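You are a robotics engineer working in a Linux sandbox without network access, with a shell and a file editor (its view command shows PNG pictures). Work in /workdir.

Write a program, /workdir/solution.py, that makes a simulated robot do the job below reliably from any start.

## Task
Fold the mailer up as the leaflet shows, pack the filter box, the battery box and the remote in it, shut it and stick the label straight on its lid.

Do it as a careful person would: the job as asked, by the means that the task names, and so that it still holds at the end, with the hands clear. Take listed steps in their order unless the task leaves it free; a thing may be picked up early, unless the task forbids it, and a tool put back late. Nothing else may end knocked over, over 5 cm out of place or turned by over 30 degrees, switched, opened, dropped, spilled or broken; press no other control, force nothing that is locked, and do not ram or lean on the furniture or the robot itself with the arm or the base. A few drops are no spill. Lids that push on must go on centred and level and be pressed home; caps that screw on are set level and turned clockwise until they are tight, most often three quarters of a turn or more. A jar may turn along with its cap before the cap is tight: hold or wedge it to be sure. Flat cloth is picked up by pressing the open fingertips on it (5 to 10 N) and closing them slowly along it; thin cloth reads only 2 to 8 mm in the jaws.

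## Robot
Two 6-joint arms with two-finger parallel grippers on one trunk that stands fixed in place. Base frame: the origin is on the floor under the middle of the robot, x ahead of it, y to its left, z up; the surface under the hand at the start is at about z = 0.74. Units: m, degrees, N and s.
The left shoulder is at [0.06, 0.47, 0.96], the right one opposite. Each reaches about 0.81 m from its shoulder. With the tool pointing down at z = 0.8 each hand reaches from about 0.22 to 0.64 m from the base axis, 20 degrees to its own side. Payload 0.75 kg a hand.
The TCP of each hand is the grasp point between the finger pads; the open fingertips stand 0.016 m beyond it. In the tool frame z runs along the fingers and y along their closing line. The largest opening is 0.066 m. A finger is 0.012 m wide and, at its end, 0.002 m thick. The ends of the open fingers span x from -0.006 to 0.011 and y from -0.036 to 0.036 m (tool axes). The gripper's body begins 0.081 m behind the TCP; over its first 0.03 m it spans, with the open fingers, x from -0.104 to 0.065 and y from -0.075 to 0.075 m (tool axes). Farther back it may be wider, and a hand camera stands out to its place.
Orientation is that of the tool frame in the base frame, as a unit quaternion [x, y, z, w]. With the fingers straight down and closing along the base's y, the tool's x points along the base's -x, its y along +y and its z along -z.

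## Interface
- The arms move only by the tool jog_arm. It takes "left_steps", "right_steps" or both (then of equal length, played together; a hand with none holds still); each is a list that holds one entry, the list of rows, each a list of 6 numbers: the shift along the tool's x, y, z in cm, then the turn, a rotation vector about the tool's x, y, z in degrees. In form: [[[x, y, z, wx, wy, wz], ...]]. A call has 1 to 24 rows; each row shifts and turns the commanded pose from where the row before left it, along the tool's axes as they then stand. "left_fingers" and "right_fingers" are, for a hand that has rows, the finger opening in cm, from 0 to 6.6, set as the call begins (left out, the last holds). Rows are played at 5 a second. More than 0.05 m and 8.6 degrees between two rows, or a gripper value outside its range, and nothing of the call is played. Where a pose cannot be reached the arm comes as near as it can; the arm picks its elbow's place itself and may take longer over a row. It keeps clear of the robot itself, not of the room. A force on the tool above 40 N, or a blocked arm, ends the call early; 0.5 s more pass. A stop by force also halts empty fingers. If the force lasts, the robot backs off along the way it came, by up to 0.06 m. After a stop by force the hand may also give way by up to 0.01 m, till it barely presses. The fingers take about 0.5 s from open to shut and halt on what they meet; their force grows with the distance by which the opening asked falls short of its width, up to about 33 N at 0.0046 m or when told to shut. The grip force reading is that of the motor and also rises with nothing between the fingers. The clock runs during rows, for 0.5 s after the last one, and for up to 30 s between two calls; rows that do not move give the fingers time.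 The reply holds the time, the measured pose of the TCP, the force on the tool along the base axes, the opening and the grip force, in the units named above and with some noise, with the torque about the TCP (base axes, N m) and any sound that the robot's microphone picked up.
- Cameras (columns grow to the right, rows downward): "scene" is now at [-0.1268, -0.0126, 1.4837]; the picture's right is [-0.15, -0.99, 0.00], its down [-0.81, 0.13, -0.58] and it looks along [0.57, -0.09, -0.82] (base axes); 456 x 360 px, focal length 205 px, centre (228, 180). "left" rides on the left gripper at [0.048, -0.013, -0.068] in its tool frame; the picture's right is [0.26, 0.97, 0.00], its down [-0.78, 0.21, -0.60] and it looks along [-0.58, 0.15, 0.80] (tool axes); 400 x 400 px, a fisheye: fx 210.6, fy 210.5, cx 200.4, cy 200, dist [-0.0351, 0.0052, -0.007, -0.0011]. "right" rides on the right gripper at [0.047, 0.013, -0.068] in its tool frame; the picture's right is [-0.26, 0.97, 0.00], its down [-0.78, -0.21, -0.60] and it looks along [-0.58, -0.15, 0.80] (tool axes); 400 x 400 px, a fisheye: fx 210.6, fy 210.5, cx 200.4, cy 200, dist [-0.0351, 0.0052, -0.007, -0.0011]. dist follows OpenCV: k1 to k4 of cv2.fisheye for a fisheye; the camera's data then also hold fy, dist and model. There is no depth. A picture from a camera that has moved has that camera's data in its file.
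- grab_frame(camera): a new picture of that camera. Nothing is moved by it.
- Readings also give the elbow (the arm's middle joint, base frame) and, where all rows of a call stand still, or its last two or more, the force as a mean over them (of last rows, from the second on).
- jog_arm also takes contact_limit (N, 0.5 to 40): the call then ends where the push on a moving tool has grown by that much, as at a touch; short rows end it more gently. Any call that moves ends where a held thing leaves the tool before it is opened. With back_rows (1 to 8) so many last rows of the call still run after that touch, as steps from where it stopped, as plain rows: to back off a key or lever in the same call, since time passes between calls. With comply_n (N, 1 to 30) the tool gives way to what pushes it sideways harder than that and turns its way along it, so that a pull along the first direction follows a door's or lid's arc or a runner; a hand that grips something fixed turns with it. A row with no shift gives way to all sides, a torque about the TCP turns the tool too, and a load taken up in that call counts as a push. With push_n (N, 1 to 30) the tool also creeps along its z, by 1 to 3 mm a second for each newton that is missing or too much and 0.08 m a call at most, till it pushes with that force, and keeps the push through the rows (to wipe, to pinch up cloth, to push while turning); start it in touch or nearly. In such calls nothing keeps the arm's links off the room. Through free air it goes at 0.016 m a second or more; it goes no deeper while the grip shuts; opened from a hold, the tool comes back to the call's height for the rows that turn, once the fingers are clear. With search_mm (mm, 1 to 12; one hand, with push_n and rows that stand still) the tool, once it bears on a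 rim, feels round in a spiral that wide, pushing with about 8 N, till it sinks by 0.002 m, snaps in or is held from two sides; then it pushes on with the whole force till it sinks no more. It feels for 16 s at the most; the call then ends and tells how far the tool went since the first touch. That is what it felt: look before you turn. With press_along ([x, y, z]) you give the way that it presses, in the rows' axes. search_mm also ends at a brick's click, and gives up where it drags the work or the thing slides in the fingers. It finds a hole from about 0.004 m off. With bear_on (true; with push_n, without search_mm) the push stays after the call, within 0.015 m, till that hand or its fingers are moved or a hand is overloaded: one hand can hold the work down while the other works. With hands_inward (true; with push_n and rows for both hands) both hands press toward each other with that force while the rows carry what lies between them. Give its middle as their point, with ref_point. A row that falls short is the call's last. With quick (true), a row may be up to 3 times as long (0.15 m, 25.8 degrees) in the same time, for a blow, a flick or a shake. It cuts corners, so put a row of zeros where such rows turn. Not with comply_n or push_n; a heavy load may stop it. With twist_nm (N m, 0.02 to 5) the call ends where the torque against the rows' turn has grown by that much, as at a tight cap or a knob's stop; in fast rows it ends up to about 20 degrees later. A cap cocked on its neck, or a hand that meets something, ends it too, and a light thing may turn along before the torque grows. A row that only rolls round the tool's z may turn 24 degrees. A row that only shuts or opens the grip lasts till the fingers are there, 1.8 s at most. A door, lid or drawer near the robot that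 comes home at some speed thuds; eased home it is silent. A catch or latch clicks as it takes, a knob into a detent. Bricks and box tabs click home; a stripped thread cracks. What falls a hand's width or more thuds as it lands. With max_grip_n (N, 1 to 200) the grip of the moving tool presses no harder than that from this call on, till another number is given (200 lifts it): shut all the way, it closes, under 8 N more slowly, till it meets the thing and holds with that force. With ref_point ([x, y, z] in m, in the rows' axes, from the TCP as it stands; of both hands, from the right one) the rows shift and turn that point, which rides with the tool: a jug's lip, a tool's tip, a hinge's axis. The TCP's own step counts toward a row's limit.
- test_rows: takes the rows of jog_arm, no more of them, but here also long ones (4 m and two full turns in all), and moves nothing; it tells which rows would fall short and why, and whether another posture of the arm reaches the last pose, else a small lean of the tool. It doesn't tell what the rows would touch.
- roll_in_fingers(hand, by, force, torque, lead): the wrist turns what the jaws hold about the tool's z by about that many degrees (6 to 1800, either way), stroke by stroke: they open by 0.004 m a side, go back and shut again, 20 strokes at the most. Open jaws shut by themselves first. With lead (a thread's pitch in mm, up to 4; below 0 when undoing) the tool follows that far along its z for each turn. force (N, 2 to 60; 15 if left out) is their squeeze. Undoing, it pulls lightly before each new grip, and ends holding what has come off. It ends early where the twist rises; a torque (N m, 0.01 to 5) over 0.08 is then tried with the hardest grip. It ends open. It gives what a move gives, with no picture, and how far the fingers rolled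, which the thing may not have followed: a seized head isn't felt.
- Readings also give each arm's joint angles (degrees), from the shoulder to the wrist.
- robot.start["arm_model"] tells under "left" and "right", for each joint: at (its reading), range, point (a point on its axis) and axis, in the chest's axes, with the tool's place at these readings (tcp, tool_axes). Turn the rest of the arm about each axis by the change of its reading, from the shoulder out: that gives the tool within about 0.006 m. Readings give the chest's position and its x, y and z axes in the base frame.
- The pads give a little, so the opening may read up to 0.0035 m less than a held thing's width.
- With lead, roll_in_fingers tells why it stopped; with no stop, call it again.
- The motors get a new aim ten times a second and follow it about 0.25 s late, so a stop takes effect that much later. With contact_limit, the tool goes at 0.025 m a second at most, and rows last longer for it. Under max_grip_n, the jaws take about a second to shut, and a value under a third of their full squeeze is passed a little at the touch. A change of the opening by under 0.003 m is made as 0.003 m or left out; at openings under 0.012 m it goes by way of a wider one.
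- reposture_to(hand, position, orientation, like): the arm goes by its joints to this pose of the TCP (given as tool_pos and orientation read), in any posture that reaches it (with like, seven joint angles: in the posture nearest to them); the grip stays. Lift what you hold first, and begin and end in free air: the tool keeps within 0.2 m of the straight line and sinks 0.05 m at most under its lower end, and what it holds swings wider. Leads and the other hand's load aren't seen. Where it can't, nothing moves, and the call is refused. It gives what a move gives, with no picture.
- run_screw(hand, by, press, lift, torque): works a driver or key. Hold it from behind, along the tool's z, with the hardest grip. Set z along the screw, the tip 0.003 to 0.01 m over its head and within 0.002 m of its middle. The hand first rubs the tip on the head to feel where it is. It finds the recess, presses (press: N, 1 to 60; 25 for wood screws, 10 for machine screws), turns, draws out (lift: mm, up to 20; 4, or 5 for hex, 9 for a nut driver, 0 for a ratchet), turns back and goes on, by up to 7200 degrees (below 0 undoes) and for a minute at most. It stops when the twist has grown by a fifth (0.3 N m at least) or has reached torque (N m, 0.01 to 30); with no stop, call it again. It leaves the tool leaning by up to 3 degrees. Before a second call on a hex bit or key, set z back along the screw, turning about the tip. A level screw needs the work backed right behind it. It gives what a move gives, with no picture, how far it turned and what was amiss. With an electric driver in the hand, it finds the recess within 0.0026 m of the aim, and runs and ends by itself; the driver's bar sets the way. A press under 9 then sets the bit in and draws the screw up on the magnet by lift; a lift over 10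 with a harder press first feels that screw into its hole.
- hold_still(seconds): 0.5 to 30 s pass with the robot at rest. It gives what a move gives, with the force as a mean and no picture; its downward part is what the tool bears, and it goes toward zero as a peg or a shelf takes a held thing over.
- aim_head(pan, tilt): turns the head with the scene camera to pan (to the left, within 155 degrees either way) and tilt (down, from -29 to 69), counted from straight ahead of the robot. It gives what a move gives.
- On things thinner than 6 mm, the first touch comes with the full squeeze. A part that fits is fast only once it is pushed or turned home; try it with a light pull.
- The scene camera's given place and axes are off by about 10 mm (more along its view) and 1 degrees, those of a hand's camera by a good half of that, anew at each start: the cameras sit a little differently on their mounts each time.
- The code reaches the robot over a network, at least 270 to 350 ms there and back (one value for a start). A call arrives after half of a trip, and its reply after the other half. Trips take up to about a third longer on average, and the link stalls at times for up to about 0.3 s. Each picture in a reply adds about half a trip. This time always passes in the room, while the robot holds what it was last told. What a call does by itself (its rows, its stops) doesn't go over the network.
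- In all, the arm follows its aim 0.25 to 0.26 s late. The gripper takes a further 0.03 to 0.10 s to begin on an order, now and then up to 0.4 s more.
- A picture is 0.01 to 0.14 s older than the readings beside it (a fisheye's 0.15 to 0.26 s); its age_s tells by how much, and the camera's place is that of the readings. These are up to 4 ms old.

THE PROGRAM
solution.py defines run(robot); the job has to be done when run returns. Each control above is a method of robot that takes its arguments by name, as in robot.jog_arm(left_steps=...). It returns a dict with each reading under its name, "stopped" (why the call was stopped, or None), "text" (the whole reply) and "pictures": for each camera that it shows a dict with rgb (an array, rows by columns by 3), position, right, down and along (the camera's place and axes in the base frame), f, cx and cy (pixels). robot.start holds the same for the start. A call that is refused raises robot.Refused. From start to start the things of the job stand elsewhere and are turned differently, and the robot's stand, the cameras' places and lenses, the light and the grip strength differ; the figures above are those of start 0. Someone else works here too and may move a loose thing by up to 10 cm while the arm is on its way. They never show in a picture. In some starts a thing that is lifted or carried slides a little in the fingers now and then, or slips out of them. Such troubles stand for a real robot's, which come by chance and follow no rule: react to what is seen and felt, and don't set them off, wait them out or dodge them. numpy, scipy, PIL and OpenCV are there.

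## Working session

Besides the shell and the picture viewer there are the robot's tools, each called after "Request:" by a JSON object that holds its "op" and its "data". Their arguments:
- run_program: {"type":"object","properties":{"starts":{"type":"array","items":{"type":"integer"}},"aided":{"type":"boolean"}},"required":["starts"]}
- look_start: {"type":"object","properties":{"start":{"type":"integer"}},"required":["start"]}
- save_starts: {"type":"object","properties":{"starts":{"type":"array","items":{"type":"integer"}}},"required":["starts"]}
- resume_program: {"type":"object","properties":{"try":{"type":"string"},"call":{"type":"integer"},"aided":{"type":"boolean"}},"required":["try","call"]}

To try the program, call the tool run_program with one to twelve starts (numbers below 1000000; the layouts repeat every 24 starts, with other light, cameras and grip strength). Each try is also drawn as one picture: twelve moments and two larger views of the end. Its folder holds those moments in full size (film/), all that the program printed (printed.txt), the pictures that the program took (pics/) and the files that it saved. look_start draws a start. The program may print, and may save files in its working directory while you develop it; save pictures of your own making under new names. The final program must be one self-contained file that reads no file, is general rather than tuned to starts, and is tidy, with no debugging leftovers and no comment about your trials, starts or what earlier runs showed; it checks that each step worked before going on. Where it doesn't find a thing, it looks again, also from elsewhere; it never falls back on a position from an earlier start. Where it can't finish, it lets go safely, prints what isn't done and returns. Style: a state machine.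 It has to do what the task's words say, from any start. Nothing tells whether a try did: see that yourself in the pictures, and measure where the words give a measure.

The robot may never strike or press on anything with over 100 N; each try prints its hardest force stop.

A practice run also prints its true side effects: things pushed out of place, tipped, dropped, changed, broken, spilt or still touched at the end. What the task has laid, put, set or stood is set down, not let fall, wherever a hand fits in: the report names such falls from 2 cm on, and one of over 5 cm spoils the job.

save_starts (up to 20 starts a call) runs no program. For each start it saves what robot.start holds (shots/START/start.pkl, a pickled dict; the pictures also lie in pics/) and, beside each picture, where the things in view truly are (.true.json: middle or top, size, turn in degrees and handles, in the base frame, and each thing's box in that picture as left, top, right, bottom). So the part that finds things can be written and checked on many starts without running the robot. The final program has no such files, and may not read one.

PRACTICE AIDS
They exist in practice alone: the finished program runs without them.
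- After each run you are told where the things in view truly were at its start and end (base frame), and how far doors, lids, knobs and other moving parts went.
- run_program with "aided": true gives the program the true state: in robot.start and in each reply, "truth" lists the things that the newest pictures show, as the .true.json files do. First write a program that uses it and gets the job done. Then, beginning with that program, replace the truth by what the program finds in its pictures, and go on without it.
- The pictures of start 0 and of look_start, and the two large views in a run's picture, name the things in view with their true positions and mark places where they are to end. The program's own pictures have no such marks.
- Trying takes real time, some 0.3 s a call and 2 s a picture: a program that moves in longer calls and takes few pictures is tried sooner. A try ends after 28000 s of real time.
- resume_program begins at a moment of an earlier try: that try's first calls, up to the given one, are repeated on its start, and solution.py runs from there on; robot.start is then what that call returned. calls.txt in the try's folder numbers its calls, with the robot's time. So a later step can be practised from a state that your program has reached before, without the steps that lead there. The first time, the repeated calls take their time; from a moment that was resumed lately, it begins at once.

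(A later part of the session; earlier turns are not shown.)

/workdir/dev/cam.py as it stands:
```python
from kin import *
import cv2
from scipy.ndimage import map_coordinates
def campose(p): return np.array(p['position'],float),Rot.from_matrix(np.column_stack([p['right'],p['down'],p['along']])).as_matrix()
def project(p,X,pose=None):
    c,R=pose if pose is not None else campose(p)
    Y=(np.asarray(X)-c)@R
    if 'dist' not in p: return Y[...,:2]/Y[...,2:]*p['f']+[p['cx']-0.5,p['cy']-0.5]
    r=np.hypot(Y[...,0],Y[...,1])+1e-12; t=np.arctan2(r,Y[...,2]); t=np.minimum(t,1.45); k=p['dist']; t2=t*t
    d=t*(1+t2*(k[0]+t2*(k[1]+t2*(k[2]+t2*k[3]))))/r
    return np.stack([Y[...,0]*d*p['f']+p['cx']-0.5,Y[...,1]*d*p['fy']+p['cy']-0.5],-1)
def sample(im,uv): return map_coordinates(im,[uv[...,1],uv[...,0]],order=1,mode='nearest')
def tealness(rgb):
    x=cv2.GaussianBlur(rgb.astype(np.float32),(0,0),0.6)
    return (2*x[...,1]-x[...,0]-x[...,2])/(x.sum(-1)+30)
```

```bash
cd /workdir && cat src/3_mailer.py src/4_vision.py
```

```text
# ---------------------------------------------------------------------------------------------
# The mailer
# ---------------------------------------------------------------------------------------------
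# The mailer's frame lies in the middle of its base, half way through the card, with x toward
# the lid and y to the left. A panel's angle is 0 when it lies flat and grows as it folds in.

HALF_CARD = 1.5
BASE_Z = TABLE_Z + HALF_CARD
WALL_X, WALL_Y = 51.5, 88.2

Panel = namedtuple("Panel", "parent hinge outward outline")


def cut_panels():
    """The panels of the flat blank, parents first, each with its outline anticlockwise."""
    def across(parent, x, direction, half):
        outline = [(u, -v) for u, v in half] + half[::-1]
        return Panel(parent, np.array([x, 0, 0]), np.array([direction, 0, 0]), np.array(outline))

    panels = {
        "base": across(None, 0, 1, [(-WALL_X, WALL_Y), (WALL_X, WALL_Y)]),
        "front": across("base", -WALL_X, -1, [(-114, 85), (-WALL_X, 85)]),
        "back": across("base", WALL_X, 1, [(WALL_X, 85), (114.3, 85)]),
        "lid": across("back", 114.3, 1, [(114.3, 77.3), (213.8, 77.3)]),
        "tuck": across("lid", 213.8, 1,
                       [(213.8, 71.7), (251.5, 71.7), (263.8, 66.2), (270.2, 53.7)]),
    }
    ear = [(55, 85), (57, 132), (96.4, 132), (110.7, 107), (112, 85)]
    wing = [(117, 77.3), (119.8, 90.8), (127.3, 103.2), (142.1, 117.9), (159.8, 130.2),
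            (188.6, 130.2), (207, 77.3)]
    for side, s in SIDE.items():
        for name, parent, corners in (
                ("front ear", "front", [(-x, y) for x, y in ear[::-1]]),
                ("back ear", "back", ear),
                ("outer", "base", [(-52.7, WALL_Y), (-52.7, 151.3), (52.7, 151.3), (52.7, WALL_Y)]),
                ("top", f"{side} outer", [(-48.8, 151.3), (-48.8, 158.1), (48.8, 158.1), (48.8, 151.3)]),
                ("inner", f"{side} top", [(-48.5, 158.1), (-45.5, 219), (45.5, 219), (48.5, 158.1)]),
                ("wing", "lid", wing)):
            outline = (np.array(corners) * (1, s))[::-s]
            panels[f"{side} {name}"] = Panel(parent, np.array([0, outline[0, 1], 0]),
                                             np.array([0, s, 0]), outline)
    return panels


PANELS = cut_panels()
HINGES = list(PANELS)[1:]


def sides_of(outline):
    """The start, end and outward normal of each side of an anticlockwise outline."""
    ends = np.roll(outline, -1, axis=0)
    return outline, ends, unit(ends - outline)[:, ::-1] * (1, -1)


def depth_inside(outline, points):
    """How far inside a convex outline the points lie."""
    starts, _, normals = sides_of(outline)
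    return (dot(starts, normals) - points[:, :2] @ normals.T).min(axis=1)


def along_outline(outline, spacing):
    """Points along a level outline, and the outward normal at each."""
    points, normals = [], []
    for start, end, normal in zip(*sides_of(outline)):
        count = max(int(norm(end - start) / spacing), 1)
        points += [(*(start + (end - start) * (i + 0.5) / count), 0) for i in range(count)]
        normals += [(*normal, 0)] * count
    return np.array(points), np.array(normals)


class Rim:
    """Points along the edges of all panels of the flat blank."""

    def __init__(self):
        points, normals = zip(*(along_outline(panel.outline, 5) for panel in PANELS.values()))
        self.panel = np.repeat(np.arange(len(PANELS)), [len(part) for part in points])
        self.points, self.outward = np.vstack(points), np.vstack(normals)
        beyond = self.points + 0.5 * self.outward
        self.creased = np.any([depth_inside(p.outline, beyond) > 0 for p in PANELS.values()], axis=0)
        self.fluted = ~self.creased & (abs(self.outward[:, 0]) > 0.5)

    def placed(self, frames, vectors, shifted=False):
        """Vectors or points of the flat blank, each taken along with its panel."""
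        frames = np.array(list(frames.values()))[self.panel]
        return np.einsum("nij,nj->ni", frames[:, :3, :3], vectors) + shifted * frames[:, :3, 3]


RIM = Rim()


def fold(pose, angles):
    """For each panel, the transform that takes it from the flat blank to its place."""
    frames = {"base": pose}
    for name in HINGES:
        panel, angle = PANELS[name], angles.get(name, 0)
        turn = ry(-angle * panel.outward[0]) if panel.outward[0] else rx(angle * panel.outward[1])
        turn[:3, 3] = panel.hinge - turn[:3, :3] @ panel.hinge
        frames[name] = frames[panel.parent] @ turn
    return frames


def distance_to_card(frames, origin, rays):
    """How far each ray goes until it meets a panel; infinite if it meets none."""
    nearest = np.full(len(rays), np.inf)
    for name, frame in frames.items():
        start, ways = (origin - frame[:3, 3]) @ frame[:3, :3], rays @ frame[:3, :3]
        distance = -start[2] / (ways[:, 2] + 1e-12)
        inside = depth_inside(PANELS[name].outline, start + distance[:, None] * ways) >= 0
        nearest = np.where(inside & (distance > 0), np.minimum(nearest, distance), nearest)
    return nearest


# ---------------------------------------------------------------------------------------------
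# Seeing
# ---------------------------------------------------------------------------------------------

CELL = 5.0
MAP_X, MAP_Y = np.arange(50, 800, CELL), np.arange(-700, 700, CELL)


def tealness(rgb):
    return (rgb[..., 1] - rgb[..., 0]) / (rgb[..., 1] + rgb[..., 0] + 20)


def blueness(rgb):
    return (rgb[..., 2] - rgb[..., 1]) / (rgb[..., 2] + rgb[..., 1] + 20)


def looks_like_card(rgb):
    """1 for the mailer's teal, -1 for any other colour, 0 where it is too dark to tell."""
    teal = tealness(rgb) > 0.21
    return 1.0 * teal - (~teal & (rgb[..., 1] > 80))


def card_edge(inside, outside):
    """Whether an edge leads from teal card to something other than a dark part of the robot."""
    return ((tealness(inside) > 0.2) & (tealness(outside) < tealness(inside) - 0.08)
            & (tealness(outside) < 0.23)
            & ((outside[..., 1] > 60) | (tealness(outside) < -0.03)))


def finger_edge(inside, outside):
    return (inside[..., 1] < 85) & (outside[..., 1] > inside[..., 1] + 15)


class View:
    """A picture, with what the robot read of itself when it was taken."""

    def __init__(self, name, picture, arms):
        self.name = name
        axes = np.column_stack([picture[axis] for axis in ("right", "down", "along")])
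        self.given = motion(np.r_[1000 * np.array(picture["position"]),
                                  np.degrees(Rotation.from_matrix(axes).as_rotvec())])
        self.camera = self.given
        self.focal = np.array([picture["f"], picture.get("fy", picture["f"])])
        self.centre = np.array([picture["cx"], picture["cy"]]) - 0.5
        self.angles = np.linspace(0, 1.4, 300)
        self.radii = np.tan(self.angles)
        if "dist" in picture:
            self.radii = self.angles * np.polyval([*picture["dist"][::-1], 1], self.angles ** 2)
        self.rgb = cv2.GaussianBlur(np.asarray(picture["rgb"], np.float32), (0, 0), 0.7)
        self.joints = {hand: arms.joints(hand) for hand in HANDS}
        self.gaps = {hand: arms.gap(hand) for hand in HANDS}
        self.clear = np.ones(self.rgb.shape[:2], np.float32)

    def project(self, points, camera=None):
        camera = self.camera if camera is None else camera
        local = (points - camera[:3, 3]) @ camera[:3, :3]
        aside = norm(local[..., :2], axis=-1) + 1e-9
        radius = np.interp(np.arctan2(aside, local[..., 2]), self.angles, self.radii, right=9)
        return local[..., :2] * (radius / aside)[..., None] * self.focal + self.centre

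    def rays(self, pixels):
        flat = (pixels - self.centre) / self.focal
        angle = np.interp(norm(flat, axis=-1), self.radii, self.angles)[..., None]
        return np.concatenate([unit(flat) * np.sin(angle), np.cos(angle)], -1) @ self.camera[:3, :3].T

    def pixel_grid(self, spacing):
        height, width = self.clear.shape
        start = (spacing - 1) / 2
        return np.stack(np.meshgrid(np.arange(start, width, spacing),
                                    np.arange(start, height, spacing)), -1)

    @staticmethod
    def sample(image, pixels):
        if not pixels.size:
            return np.zeros(pixels.shape[:-1] + image.shape[2:])
        places = pixels.reshape(len(pixels), -1, 2).astype(np.float32)
        values = cv2.remap(image, places, None, cv2.INTER_LINEAR)
        return values.reshape(pixels.shape[:-1] + image.shape[2:])

    def colour(self, pixels):
        return self.sample(self.rgb, pixels)

    def sees(self, pixels):
        return self.sample(self.clear, pixels) > 0.9

    def mask_hands(self, offsets):
        """Mark the pixels that the lens or a hand may hide."""
        pixels = self.pixel_grid(4)
        rays = self.rays(pixels)
        clear = rays @ self.camera[:3, 2] > cos(60)
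        for hand in HANDS:
            pose = chain(hand, self.joints[hand] + offsets[hand])[0]
            origin, ways = apply(inv(pose), self.camera[:3, 3]), rays @ pose[:3, :3]
            parts = hand_parts(round(self.gaps[hand]))
            for hull in parts[:2] if hand == self.name else parts:
                normals, heights = hull.equations[:, :3], hull.equations[:, 3]
                rates = ways @ normals.T + 1e-9
                crossings = -(normals @ origin + heights - 1) / rates
                entry = np.where(rates < 0, crossings, 0).max(-1)
                clear &= entry > np.where(rates > 0, crossings, np.inf).min(-1)
        self.clear = cv2.resize(clear.astype(np.float32), self.clear.shape[::-1])

    def find_edges(self, points, along, outward, reach, accept):
        """Seek the nearest edge of the accepted kind across the outline at each of its points.

        Returns which points found one, where, and the outline's normal in the picture.
        """
        pixels = self.project(points)
        normals = unit(self.project(points + 0.1 * along) - pixels)[:, ::-1] * (1, -1)
        normals *= np.sign(dot(normals, self.project(points + 0.1 * outward) - pixels))[:, None]
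        steps = np.arange(-reach - 2, reach + 2.1, 0.5)
        profiles = self.colour(pixels[:, None] + normals[:, None] * steps[:, None])
        inside, outside = profiles[:, :-8], profiles[:, 8:]
        change = norm(profiles[:, 5:-1] - profiles[:, 1:-5], axis=-1)
        before, peak, after = change[:, :-2], change[:, 1:-1], change[:, 2:]
        edges = (peak >= before) & (peak > after) & (peak > 12) & accept(inside, outside)
        places = steps[4:-4] + 0.25 * (after - before) / np.maximum(2 * peak - before - after, 1e-6)
        best = np.where(edges, abs(places), np.inf).argmin(axis=1)
        targets = pixels + normals * places[np.arange(len(points)), best][:, None]
        found = edges.any(axis=1) & self.sees(pixels) & self.sees(targets)
        return found, targets[found], normals[found]


def refine(guess, prior, doubt, match, reaches):
    """Fit parameters to edges in pictures, seeking the edges within ever shorter reaches.

    `match(x, reach)` pairs a model with edges and returns a function that gives their misfit in
    pixels. The result is the parameters, their remaining doubt and the last misfits.
    """
    x = np.array(guess, float)
    firmness = 1 / np.square(doubt)
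    for reach in reaches:
        misfit = match(x, reach)
        errors = misfit(x)
        slopes = np.column_stack([(misfit(x + 0.01 * nudge) - errors) / 0.01
                                  for nudge in np.eye(len(x))])
        scale = max(reach / 4, 0.6)
        step = np.zeros(len(x))
        for _ in range(8):
            weights = 0.25 / (scale ** 2 + (errors + slopes @ step) ** 2)
            normal = slopes.T @ (weights[:, None] * slopes) + np.diag(firmness)
            step = np.linalg.solve(normal, firmness * (prior - x) - slopes.T @ (weights * errors))
        x += step
    return x, np.sqrt(np.diag(inv(normal))), misfit(x)


def from_above(views, feature, z):
    """Maps over the table of a colour feature at a height, one a view, 0 where it is unseen."""
    points = np.stack(np.broadcast_arrays(MAP_X[:, None], MAP_Y[None, :], z), -1)
    pixels = [view.project(points) for view in views]
    return np.array([feature(view.colour(p)) * view.sees(p) for view, p in zip(views, pixels)])


def search_table(views, marks, yaws):
    """The place on the table where a model's points best show their colours, and how well.

    `marks` holds pairs of a colour feature and the points, at their true heights, that have it.
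    """
    layers = []
    for feature, points in marks:
        levels = np.round(points[:, 2] / 20)
        for level in np.unique(levels):
            layer = points[levels == level]
            seen = from_above(views, feature, layer[:, 2].mean()).mean(axis=0)
            layers.append((seen.astype(np.float32) / len(points) / len(marks), layer))
    best_score, best_pose = -np.inf, None
    for yaw in yaws:
        scores = 0
        for seen, points in layers:
            cells = np.round(apply(rz(yaw), points)[:, :2] / CELL).astype(int)
            size = abs(cells).max()
            kernel = np.zeros((2 * size + 1, 2 * size + 1), np.float32)
            np.add.at(kernel, tuple((cells + size).T), 1)
            scores = scores + cv2.filter2D(seen, -1, kernel, borderType=cv2.BORDER_CONSTANT)
        i, j = np.unravel_index(scores.argmax(), scores.shape)
        if scores[i, j] > best_score:
            best_score, best_pose = scores[i, j], at(MAP_X[i], MAP_Y[j]) @ rz(yaw)
    return best_pose, best_score


def match_card(view, frames, reach):
    """Pair the mailer's outline in a view, and its brown cut edges, with edges in the picture.

    Returns a function of the rim's points and the camera's pose that gives the misfits.
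    """
    origin = view.camera[:3, 3]
    points = RIM.placed(frames, RIM.points, True)
    outward = RIM.placed(frames, RIM.outward)
    normals = RIM.placed(frames, np.tile((0, 0, 1), (len(points), 1)))
    along = np.cross(normals, outward)
    rays, distances = unit(points - origin), norm(points - origin, axis=1)
    aside = np.cross(along, rays)
    aside = unit(aside) * np.sign(dot(aside, outward))[:, None]
    half_width = HALF_CARD * np.where(RIM.creased, 1, abs(dot(normals, aside)))
    brown = RIM.fluted & (dot(outward, rays) < 0)
    shifts = aside * np.where(brown, -half_width, half_width)[:, None]
    unhidden = distance_to_card(frames, origin, rays) > distances - 2
    beside = unit(points + aside * (4 + distances / 100)[:, None] - origin)
    outermost = np.isinf(distance_to_card(frames, origin, beside))
    usable = unhidden & (outermost | (brown & (half_width > distances / 200)))
    chosen = np.flatnonzero(usable & (abs(dot(aside, outward)) > 0.15))
    found, targets, across = view.find_edges((points + shifts)[chosen], along[chosen], aside[chosen],
                                             reach, card_edge)
    chosen = chosen[found]
    return lambda rim, camera: dot(view.project((rim + shifts)[chosen], camera) - targets, across)


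def match_fingers(view, hand_pose, reach):
    """Pair the outline of a camera's own open fingers with edges in its picture."""
    points, along = [], []
    for s in (1, -1):
        corners = np.array([(-20.5, 4.2, -47.2), (-4.2, -0.25, -1.2), (5.2, -0.25, -1.2),
                            (5.2, 2.15, -1.2), (11.7, 15.1, -32.2)])
        corners = (corners + (0, view.gaps[view.name] / 2, 0)) * (1, s, 1)
        for first, count in ((0, 10), (1, 4), (3, 10)):
            points += list(np.linspace(corners[first], corners[first + 1], count + 2)[1:-1])
            along += [s * unit(corners[first + 1] - corners[first])] * count
    placed, along = apply(hand_pose, points), np.array(along) @ hand_pose[:3, :3].T
    outward = unit(np.cross(along, placed - view.camera[:3, 3]))
    found, targets, across = view.find_edges(placed, along, outward, reach, finger_edge)
    points = np.array(points)[found]
    return lambda pose, camera: dot(view.project(apply(pose, points), camera) - targets, across)


class Eyes:
    """Takes pictures, and knows how the cameras truly sit on their mounts."""

    CAMERAS = ("scene", *HANDS)

    def __init__(self, arms):
        self.arms = arms
        self.mount = {name: np.zeros(6) for name in self.CAMERAS}

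    def hand_pose(self, view):
        return chain(view.name, view.joints[view.name] + self.arms.offset[view.name])[0]

    def camera(self, view):
        camera = view.given @ motion(self.mount[view.name])
        if view.name in HANDS:
            camera = self.hand_pose(view) @ inv(chain(view.name, view.joints[view.name])[0]) @ camera
        return camera

    def locate(self, view):
        view.camera = self.camera(view)
        view.mask_hands(self.arms.offset)
        return view

    def take(self, *names):
        replies = [self.arms.call("grab_frame", camera=name) for name in names]
        return [self.locate(View(name, reply["pictures"][name], self.arms))
                for name, reply in zip(names, replies)]

    def find_mount(self, hand, views):
        """Find where a hand's camera sits from how it sees the open fingers."""
        def match(x, reach):
            self.mount[hand] = x
            for view in views:
                view.camera, view.clear = self.camera(view), np.ones_like(view.clear)
            matches = [match_fingers(view, self.hand_pose(view), reach) for view in views]

            def misfit(trial):
                self.mount[hand] = trial
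                return np.concatenate([fit(self.hand_pose(view), self.camera(view))
                                       for view, fit in zip(views, matches)])
            return misfit

        self.mount[hand], _, misfits = refine(np.zeros(6), 0, [5, 5, 8, 0.02, 0.02, 0.02], match,
                                              (30, 20, 12, 6, 3, 2))
        require((abs(misfits) < 1).sum() > 20 * len(views), f"the {hand} fingers were not made out")
        return match(self.mount[hand], 2)

    def calibrate(self, views, box):
        """Find the joints' offsets, the cameras' mounts and the flat blank's place all at once."""
        fingers = {hand: self.find_mount(hand, [view for view in views if view.name == hand])
                   for hand in HANDS}
        found = box.pose

        def adopt(x):
            self.mount = dict(zip(self.CAMERAS, x[:18].reshape(3, 6)))
            self.arms.offset = dict(zip(HANDS, x[18:30].reshape(2, 6)))
            box.pose = found @ at(x[30], x[31]) @ rz(x[32])

        def match(x, reach):
            adopt(x)
            matches = [match_card(self.locate(view), box.frames(), reach) for view in views]

            def misfit(trial):
                adopt(trial)
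                rim = apply(box.pose, RIM.points)
                return np.concatenate([fit(rim, self.camera(view)) for view, fit in zip(views, matches)]
                                      + [0.5 * fingers[hand](self.mount[hand]) for hand in HANDS])
            return misfit

        guess = np.r_[np.zeros(6), self.mount[LEFT], self.mount[RIGHT], np.zeros(15)]
        doubt = ([10, 10, 15, 1, 1, 1] + [5, 5, 8, 0.4, 0.4, 0.4] * 2
                 + [0.8, 0.3, 0.3, 3, 2, 1.5] * 2 + [20, 20, 5])
        x, _, misfits = refine(guess, 0, doubt, match, (30, 30, 20, 12, 8, 5, 3, 2))
        adopt(x)
        require((abs(misfits) < 1).sum() > 80 * len(views), "the cameras could not be calibrated")


class Box:
    """What is known of the mailer: its pose, its panels' angles and how doubtful these are."""

    def __init__(self):
        self.pose = at(z=BASE_Z)
        self.angle = dict.fromkeys(HINGES, 0.0)
        self.doubt = dict.fromkeys(HINGES, 0.3)

    def frames(self):
        return fold(self.pose, self.angle)

    def expect(self, name, angle, doubt=10):
        self.angle[name], self.doubt[name] = angle, doubt

    def surface(self, pose):
        """Points spread over the panels, a little inside their edges."""
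        return RIM.placed(fold(pose, self.angle), RIM.points - 6 * RIM.outward, True)[::2]

    def search(self, views):
        """Seek the mailer, folded as it is thought to be, all over the table."""
        marks = [(looks_like_card, self.surface(at(z=BASE_Z)))]
        self.pose = search_table(views, marks, range(-180, 180, 3))[0] @ at(z=BASE_Z)

    def agreement(self, views):
        """The share of the mailer's visible points that have its colour in the pictures."""
        points = self.surface(self.pose)
        votes = np.concatenate([looks_like_card(view.colour(pixels)) * view.sees(pixels)
                                for view in views for pixels in [view.project(points)]])
        return (votes > 0).sum() / (abs(votes).sum() + 3)

    def scan(self, views, name, candidates):
        """Give a panel the angle at which the mailer's outline best fills its colour."""
        seen = []
        for view in views:
            pixels = view.pixel_grid(5 if view.name in HANDS else 3).reshape(-1, 2)
            rays, origin = view.rays(pixels), view.camera[:3, 3]
            votes = looks_like_card(view.colour(pixels)) * view.sees(pixels)
            near = (norm(np.cross(rays, self.pose[:3, 3] - origin), axis=1) < 280) & (votes != 0)
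            seen.append((origin, rays[near], votes[near]))

        def score(angle):
            frames = fold(self.pose, {**self.angle, name: angle})
            filled = sum(votes @ np.isfinite(distance_to_card(frames, origin, rays))
                         for origin, rays, votes in seen)
            return filled - 0.1 * abs(angle - self.angle[name])

        self.expect(name, max([self.angle[name], *candidates], key=score))

    def fit(self, views, lifted=False):
        """Fit the pose and the panels' angles to the edges in the pictures."""
        start = self.pose if lifted else at(*self.pose[:2, 3], BASE_Z) @ rz(heading(self.pose))

        def frames(x):
            return fold(start @ motion(x[:6]), dict(zip(HINGES, x[6:])))

        def match(x, reach):
            matches = [match_card(view, frames(x), reach if view.name in HANDS else 2 + reach // 6)
                       for view in views]

            def misfit(trial):
                rim = RIM.placed(frames(trial), RIM.points, True)
                return np.concatenate([fit(rim, view.camera) for view, fit in zip(views, matches)])
            return misfit

        prior = np.r_[np.zeros(6), [self.angle[name] for name in HINGES]]
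        doubt = ([8, 8, 8, 5, 5, 5] if lifted else [8, 8, 0.2, 0.1, 0.1, 4]) + list(self.doubt.values())
        x, left, _ = refine(prior, prior, doubt, match, (20, 14, 8, 5, 3, 2))
        self.pose = start @ motion(x[:6])
        self.angle = dict(zip(HINGES, x[6:]))
        self.doubt = dict(zip(HINGES, np.minimum(doubt[6:], np.hypot(left[6:], 3))))
```

```bash
cd /workdir && cat dev/steps.py dev/off.py dev/fingerfit.py
```

```text
from bot import *
EX=np.array([1.,0,0]); EY=np.array([0,1.,0])
def V(*a): return np.array(a,float)
def e(u): return V(cs(u),0,sn(u))
def start(b):
    b.go('right',(np.array([0.33,-0.25,1.0]),DOWN))
    b.drag(0.405,-0.02,-3)
def front(b):
    W=b.W; rep=b.rep
    HR=tool(-90,45,-90); hp=V(-20,65,2.5)
    b.go('left',W(hp+EZ*40,HR))
    t=(0.003,0.034,TIP); N=18
    P=lambda u,z=1.5,dn=0: W([-49,-70,z],tool(0,2.3-u,90),t,F=-EZ*dn)
    b.swing('right',P(0,25),f=6.6); b.go('right',P(0,5),P(0),P(0,dn=N),step=0.004)
    b.go('right',*[P(0,dn=N)]*6,f=0,max_grip_n=11); rep('shut',cams=['left'])
    b.go('right',*[P(u,dn=N) for u in range(3,46,3)]); rep('lift',cams=['left'])
    b.go('left',W(hp+EZ*5,HR)); b.go('left',W(hp,HR),W(hp,HR,F=-EZ*8),step=0.004)
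    b.go('right',P(45),P(45,20),P(10,60),f=6.6,max_grip_n=200); rep('rel',cams=['left'])
    b.go('left',W(hp,HR),W(hp+EZ*20,HR)); rep('free'); b.setframe()
    R=tool(78,40,90); H=V(-51.5,-45,0); hp=V(32,-35,2.5)
    b.swing('right',W([-110,-60,70],R),f=0)
    b.go('left',W(hp+EZ*15,HR)); b.go('left',W(hp,HR),W(hp,HR,F=-EZ*14),step=0.004)
    b.go('right',W([-124,-45,30],R),W([-122,-45,4],R))
    U=range(17,96,6)
    arc=lambda u: W(H+e(180-u)*62+V(-3,0,-15),R,F=EX*5*cs(u))
    b.both([W(hp,HR,F=-EZ*14-EX*3) for u in U],[arc(u) for u in U],step=0.005); rep('90')
    over=lambda u: W(H+e(180-u)*45+e(270-u)*(2.5+4*sn(u)),R)
    last=100
    for top,wait in ((140,0),(140,10),(160,0),(170,0)):
        b.go('right',*[over(u) for u in range(last,top+1,10)],step=0.006)
        if wait: b.r.hold_still(seconds=wait)
        rep(f'over{top}',cams=['right','left'])
        b.go('right',*[over(u) for u in range(top,49,-10)],step=0.01); rep('rel',cams=['right','left']); last=60
    b.go('right',W([-100,-60,100],R)); b.go('left',W(hp,HR),W(hp+EZ*20,HR),W([20,120,100],HR)); rep('front'); b.setframe()
def about(b,p,R,pivot,Q,F=Z3,shift=Z3,tip=(0.003,0,TIP)):
    pivot=V(*pivot); return b.W(pivot+Q@(V(*p)-pivot)+shift,Q@R,tip,F=F)
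def handle(h,wall,z=32,y=45,tilt=30,roll=180):
    s=SIDE[h]; Q=ry(wall-90); R=Q@tool(-90*s,tilt,roll)
    return V(-51.5,0,0)+Q@V(0,s*y,32)-R[:,2]*(z-32),R
def on(b,panel,ang,p,R,F=Z3,tip=(0.003,0,TIP)):
    Q,t=place(ang)[panel]; return b.W(Q@V(*p)+t,Q@R,tip,F=F)
def other(h): return 'left' if h=='right' else 'right'
def home(h): return V(0.33,0.22*SIDE[h],0.93)
def backed(a,d): return (a[0]-a[1][:,2]*d/1000,a[1])
def leave(b,h,d=70,f=None):
    a=b.aim[h]; b.go(h,a[:2],a[:2],backed(a,d),f=f); b.go(h,(home(h),a[1]))
def come(b,h,a,d=70,f=None,flip=None):
    b.swing(h,(home(h),a[1]),f=f,flip=flip); b.go(h,backed(a,d)); b.go(h,a,step=0.01)
def press(b,h,p=(12,45),N=14):
    s=SIDE[h]; R=tool(-60*s,15,0); p=V(p[0],p[1]*s,2.5); come(b,h,b.W(p+EZ*12,R),100,0); b.go(h,b.W(p,R),b.W(p,R,F=-EZ*N),step=0.004)
def up(b,h,d=(0,0,90),f=None):
    a=b.aim[h]; b.go(h,a[:2],a[:2],(a[0]+b.Rm@V(*d)/1000,a[1]),f=f)
def Hd(b,h,lift=0,roll=0,N=0,wall=86):
    s=SIDE[h]; return about(b,*handle(h,wall,36,33,24,180),(-51.5,33*s,0),rx(-roll*s),shift=EZ*lift,F=-EZ*N)
def grab(b,h):
    b.free=('front',); w=b.ang['front']; come(b,h,Hd(b,h,wall=w),70,4.5); b.go(h,*[Hd(b,h,wall=w)]*3,f=0); assert b.dry or b.last[h+'_finger_gap']>0.001
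def back(b):
    W=b.W; rep=lambda t: b.rep(t,'left',['scene','left']); b.ang['front']=84; n='left back ear'
    grab(b,'right'); b.o[0]=0.365; b.Rm=rz(5); b.go('right',Hd(b,'right',24,6),step=0.01)
    R=tool(-115,90,-90); R0=rx(45)@R
    S=lambda y: W((88,y,38),R0)
    come(b,'left',S(165),30,6.6,True); rep('tilted')
    G=lambda u,z=0,tip=TIPV: on(b,n,{'back':u,n:np.interp(u,[0,65,115,141],[45,0,0,-25])},(88,100,0),R,tip=tip)
    b.go('left',S(96),step=0.01); rep('under'); b.free=('front','left back ear','left wing')
    b.go('left',*[S(96)]*3,f=0); rep('shut'); assert b.dry or b.last['left_finger_gap']>0.001
    b.both([G(10)],[Hd(b,'right')]); rep('down')
    b.go('left',*[G(u) for u in range(15,46,5)]); rep('b45')
    b.go('left',*[G(u) for u in range(50,91,5)]); rep('b90'); b.ang['back']=90; leave(b,'right',70,3); rep('alone'); b.ang['back']=0
    b.go('left',*[G(u) for u in range(95,121,5)]); rep('b120')
    b.go('left',*[G(u) for u in range(123,145,3)]); b.r.hold_still(seconds=6); rep('b144')
    b.go('left',*[G(u) for u in range(136,83,-4)]); rep('b84')
    b.ang['back']=84; leave(b,'left',f=3); rep('rel'); b.setframe()
def crease(b,h,n,at,R,r=30,depth=25,gap=0,stay=False,flip=None,back=60,g=33,give=0):
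    par,H,d,_=PANELS[n]; H=V(*H)+V(abs(d[1]),abs(d[0]))*at; rep=lambda t: b.rep(t,h,[h]); fr=b.free; b.free=fr+(n,)
    Q,t=place(b.ang)[par]; P=lambda o,m: b.W(Q@V(*(H+V(*d)*o),m)+t,R)
    A=lambda u: P(r*cs(u)+5*sn(u),r*sn(u)-6*cs(u)-g/2-1+give*np.clip(u/20,0,1))
    come(b,h,A(-25),back,g/10,flip); b.go(h,*[A(u) for u in range(-20,91,10)]); rep('s90'); b.need(n,60)
    b.go(h,P(-depth,4),step=0.006); rep('in'); b.go(h,*[P(-depth,1+gap/2)]*4,f=gap/10); b.r.hold_still(seconds=4); rep('pinch')
    def go():
        b.go(h,P(-depth,4),P(-depth,4),f=g/10); b.go(h,P(25,4),step=0.01); rep('rel'); leave(b,h,back); b.ang[n]=98 if b.dry else b.ang[n]
    if stay: return go
    go(); b.free=fr
def ears(b,h):
    s=SIDE[h]; crease(b,h,h+' front ear',-72,tool(-90*s,48,0),depth=20); crease(b,h,h+' back ear',78,tool(-90*s,62,0),depth=13,back=40)
def side(b,h):
    W=b.W; s=SIDE[h]; o=other(h); rep=lambda t: b.rep(t,h,[h])
    b.go(o,Hd(b,o,35,12,wall=90),step=0.01)
    R=tool(-72*s,46,0)
    come(b,h,W((-20,s*230,62),R),30,0); rep('tilted')
    b.go(h,W((-20,s*198,62),R),step=0.01)
    A=lambda u: W((-20,s*(88.2+112*cs(u)+3*sn(u)),112*sn(u)-3*cs(u)),R)
    b.both([A(34),A(34)],[Hd(b,o,wall=90),Hd(b,o,N=8,wall=90)],step=0.01) if s>0 else b.both([Hd(b,o,wall=90),Hd(b,o,N=8,wall=90)],[A(34),A(34)],step=0.01); rep('held')
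    b.go(h,*[A(u) for u in range(40,91,5)]); rep('a90'); b.need(h+' outer',70)
    B=lambda u: W((-20,s*(88.2-49*sn(u)+3*cs(u)),63+49*cs(u)+3*sn(u)),R)
    b.go(h,*[B(u) for u in range(10,101,10)]); b.r.hold_still(seconds=4); rep('b100')
    leave(b,h); rep('rel')
def roll(b,h):
    W=b.W; s=SIDE[h]; o=other(h); rep=lambda t: b.rep(t,h,[h]); b.free=('front','ear'); b.look('roll'); b.setframe()
    R=tool(0,18,180); sg=-s*np.sign(R[1,1]); P=lambda y,z,g=66,F=Z3: W((0,s*y,z),R,(0.003,sg*g/2000,TIP),F=F)
    come(b,h,P(125,110),50,6.6)
    b.go(h,P(110,105),P(70,100),P(50,85),P(40,78),P(38,65),step=0.01); rep('r0')
    for u in range(10,91,10):
        r=np.interp(u,[0,30,90],[43,42,53]); y=81.4-r*cs(u)-1.5*sn(u); g=np.interp(u,[30,60,90],[102,96,90.2])-y
        b.go(h,P(y,63-r*sn(u)+2*cs(u),g),f=g/10)
    rep('r90'); b.go(h,*[P(y,9,g)]*3,f=0); rep('g0')
    b.go(h,P(y,10,g),P(y,10,g),f=3); leave(b,h); rep('rel'); b.need(h+' outer',85); b.ang.update({h+' outer':90,h+' top':80,h+' inner':100})
def flaps(b):
    W=b.W; b.free=('lid','left wing')
    G=W((51.5,48,122),tool(-90,75,0)); come(b,'left',G,95,3.5); b.go('left',G,G,f=0); b.look('lid'); b.setframe()
    crease(b,'right','tuck',-10,tool(90,35,180),r=42,depth=22,gap=14,g=60,give=10)
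    done=crease(b,'right','right wing',165,tool(90,75,0),r=38,depth=25,g=56,give=8,stay=True,back=40)
    b.go('left',G,G,f=2); b.go('left',backed(G,110)); b.go('left',W((90,160,140),tool(-90,75,0))); b.free=('lid','wing'); b.look('swap'); b.setframe()
    crease(b,'left','left wing',165,tool(-90,75,0),r=38,depth=25,g=56,give=8,back=40); done(); b.free=()
def shut(b):
    W=b.W; rep=lambda t: b.rep(t,'right',['scene','right']); b.free=('lid','tuck','left top','left outer','left inner'); b.look('shut'); b.setframe()
    L=tool(-90,35,-90); T=lambda z,N=0: W((15,85,z),L,F=-EZ*N)
    come(b,'left',T(75),50,0); b.go('left',T(66),T(65,22),step=0.004)
    def P(l,d,t,g,up=0,N=0):
        R=ry(-t)@tool(90,28,0); return W(V(51.5,15,62.8)+V(-sn(l),0,cs(l))*(99.5-d)+V(cs(l),0,sn(l))*(1.5+up),R,(-0.003,np.sign(R[0,1])*g/2000,TIP),F=-EZ*N)
    come(b,'right',P(0,0,0,36,8),50,3.6); b.go('right',P(0,14,0,36,6),P(0,14,0,36),step=0.005); g=36; rep('l0')
    for l in range(15,46,15): b.ang['lid']=l-7; b.go('right',*[P(u,14+u*16/45,u*12/45,36) for u in range(l-10,l+1,5)]); rep(f'l{l}'); b.need('lid',l-15)
    for l in (53,58,63,68): b.ang['lid']=l; b.go('right',P(l,30,l-33,g)); rep(f'l{l}'); b.need('lid',l-15)
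    for k in (.25,.5,.75,1): b.go('right',P(68+22*k,30-20*k,35-30*k,g)); rep(f'k{k}')
    for N in (6,12,20): b.go('right',*[P(90,10,5,g,N=N)]*3); rep(f'N{N}')
    up(b,'right'); rep('up'); leave(b,'left'); leave(b,'right'); b.look('end')
"""offline helpers: logs -> views"""
from main import *
import main,pickle,glob,time,json
np.set_printoptions(precision=2,suppress=True,linewidth=200)
TRUE={'front':'front wall','back':'back wall','lid':'lid','tuck':'tuck flap'}
for h in HANDS: TRUE.update({f'{h} {a}':f'{h} {b}' for a,b in [('front ear','front ear'),('back ear','back ear'),('outer','outer wall'),('top','wall top'),('inner','inner wall'),('wing','lid wing')]})
def short(n): return ''.join(w[0] for w in n.split()) if ' ' in n else n
def rundir(r,st=''): return sorted(glob.glob(f'/workdir/runs/{int(r):03d}_start{st or "*"}'))[0]
def load(r,st=''): return pickle.load(open(rundir(r,st)+'/log.pkl','rb'))
def bare():
    a=Arms.__new__(Arms); a.offset={h:np.zeros(6) for h in HANDS}; return Eyes(a)
def view(eyes,p): eyes.arms.reading=p['state']; return eyes.locate(View(p['cam'],p,eyes.arms))
def starttruth(s):
    T={}
    for c in ['scene','left','right']:
        for t in json.load(open(f'/workdir/shots/{s}/pics/000_{c}.true.json'))['things']: T[t['name']]=t
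    return T
def startviews(s):
    S=pickle.load(open(f'/workdir/shots/{s}/start.pkl','rb')); e=bare()
    return e,[view(e,dict(S['pictures'][c],cam=c,state=S)) for c in Eyes.CAMERAS]
def draw(v,frames=None,tag='',S=500,pts=None):
    im=np.clip(v.rgb[...,::-1],0,255); im=(255*(im/255.)**0.75).astype(np.uint8); o=np.array([0,0]); n=400
    if v.name=='scene':
        n=220; o=np.clip((v.project(np.array([[400,0,760.]]))[0]-n/2).astype(int),0,(456-n,360-n)); im=im[o[1]:o[1]+n,o[0]:o[0]+n]
    k=S/n; im=cv2.resize(im,(S,S),interpolation=cv2.INTER_CUBIC)
    if frames:
        X=RIM.placed(frames,RIM.points,True); c=v.camera[:3,3]; X=X[distance_to_card(frames,c,unit(X-c))>norm(X-c,axis=1)-2]; u=v.project(X)
        for a,ok in zip(u,v.sees(u)): cv2.circle(im,tuple(((a-o+.5)*k).astype(int)),1,(0,0,255) if ok else (0,200,255),-1)
    if pts is not None:
        for a in v.project(pts): cv2.circle(im,tuple(((a-o+.5)*k).astype(int)),1,(255,0,255),-1)
    if v.name!='scene': im=np.ascontiguousarray(im[::-1,::-1])
    cv2.putText(im,tag,(5,18),0,0.55,(0,255,255),2); return im
def sheet(ims,cols):
    ims=list(ims)
    while len(ims)%cols: ims.append(ims[0]*0)
    cv2.imwrite('/workdir/viz/a.png',np.vstack([np.hstack(ims[i:i+cols]) for i in range(0,len(ims),cols)]))
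from cam import *
import pickle,glob
from scipy.optimize import least_squares
from scipy.sparse import lil_matrix
D=[]
def add(p,st,h,key):
    tp=np.array(st[h+'_tool_pos']); Rt=Rot.from_quat(st[h+'_orientation']).as_matrix(); c,R=campose(p)
    D.append(dict(p=p,h=h,key=key,g=st[h+'_finger_gap']*1000,c=Rt.T@(c-tp)*1000,R=Rt.T@R,V=np.log(cv2.GaussianBlur(p['rgb'].astype(np.float32),(0,0),0.6)[...,1:].mean(-1)+1000)))
for s in range(24):
    S=pickle.load(open(f'/workdir/shots/{s}/start.pkl','rb'))
    for h in HANDS: add(S['pictures'][h],S,h,(s,h))
for h in HANDS:
    print(h,np.mean([d['c'] for d in D if d['h']==h],0),np.std([d['c'] for d in D if d['h']==h],0),np.mean([rotvec(d['R']) for d in D if d['h']==h],0),np.std([rotvec(d['R']) for d in D if d['h']==h],0),np.std([[d['p'][k] for k in('f','fy','cx','cy')] for d in D],0))
NOM={h:(np.mean([d['c'] for d in D if d['h']==h],0),turn(np.mean([rotvec(d['R']) for d in D if d['h']==h],0))) for h in HANDS}
def model(m,g):
    w,y0,y1,xa,ya,xd,yd=m; X=[];T=[];O=[]
    for s in(1,-1):
        P=np.array([(xa,ya,-30),(2.5-w,y0,16),(2.5+w,y0,16),(2.5+w,y1,16),(xd,yd,-15)]); P[:,1]=(P[:,1]+g/2)*s
        for i,j,n in((0,1,16),(1,2,6),(3,4,16)):
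            t=np.linspace(0,1,n+2)[1:-1,None]; X.append(P[i]+(P[j]-P[i])*t); T.append(np.tile(unit(P[j]-P[i])*s,(n,1)))
    return np.vstack(X),np.vstack(T)
def pose(d,x): c,R=NOM[d['h']]; return c+x[:3],turn(x[3:])@R
def measure(d,m,x,rng):
    X,T=model(m,d['g']); uv=project(d['p'],X,pose(d,x)); t=project(d['p'],X+T*.1,pose(d,x))-uv; t/=np.linalg.norm(t,axis=1)[:,None]; n=np.c_[t[:,1],-t[:,0]]
    s=np.arange(-rng,rng+.01,.1); G=uv[:,None]+n[:,None]*s[:,None]; a=sample(d['V'],G+n[:,None]);b=sample(d['V'],G-n[:,None]); g=(a-b)*(sample(d['V'],G-3*n[:,None])<np.log(1080))
    i=g.argmax(1); d['obs']=(uv+n*s[i][:,None],n*(g.max(1)>.015)[:,None])
def res(d,m,x): return ((project(d['p'],model(m,d['g'])[0],pose(d,x))-d['obs'][0])*d['obs'][1]).sum(1)
SG=np.array([5,5,5,.5,.5,.5])/0.5
m=np.array([6,0,2,-18,0,20,14.]); XS=np.zeros((len(D),6))
if __name__=='__main__':
  for rng in (16,12,8,5,3,3,2,2):
    for d,x in zip(D,XS):
        measure(d,m,x,rng); x[:]=least_squares(lambda x:np.r_[res(d,m,x),x/SG*(1+rng/2*(rng>3))],x,loss='soft_l1',f_scale=rng/6).x
    def f(z): return np.concatenate([np.r_[res(d,z[:7],x),x/SG] for d,x in zip(D,z[7:].reshape(-1,6))])
    sp=lil_matrix((82*len(D),7+6*len(D))); sp[:,:7]=1
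    for i in range(len(D)): sp[82*i:82*i+82,7+6*i:13+6*i]=1
    r=least_squares(f,np.r_[m,XS.ravel()],jac_sparsity=sp,loss='soft_l1',f_scale=rng/6,max_nfev=15); m=r.x[:7]; XS=r.x[7:].reshape(-1,6); print(rng,m,np.median(abs(r.fun)))
  for k in(0,1): print(XS[k::2].mean(0),XS[k::2].std(0))
  for s in(2,5,11): print(s,XS[2*s],XS[2*s+1])
  pickle.dump((m,XS,NOM),open('/workdir/viz/fingers.pkl','wb'))
  ims=[]
  for d,x in list(zip(D,XS))[4:8]:
    im=cv2.resize(d['p']['rgb'][100:300,40:360,::-1],None,fx=3,fy=3,interpolation=cv2.INTER_CUBIC)
    for u in project(d['p'],model(m,d['g'])[0],pose(d,x)): cv2.circle(im,tuple(((u-(40,100)+.5)*3).astype(int)),1,(0,0,255),-1)
    ims.append(im)
  cv2.imwrite('/workdir/viz/a.png',np.hstack(ims[:2]))
```

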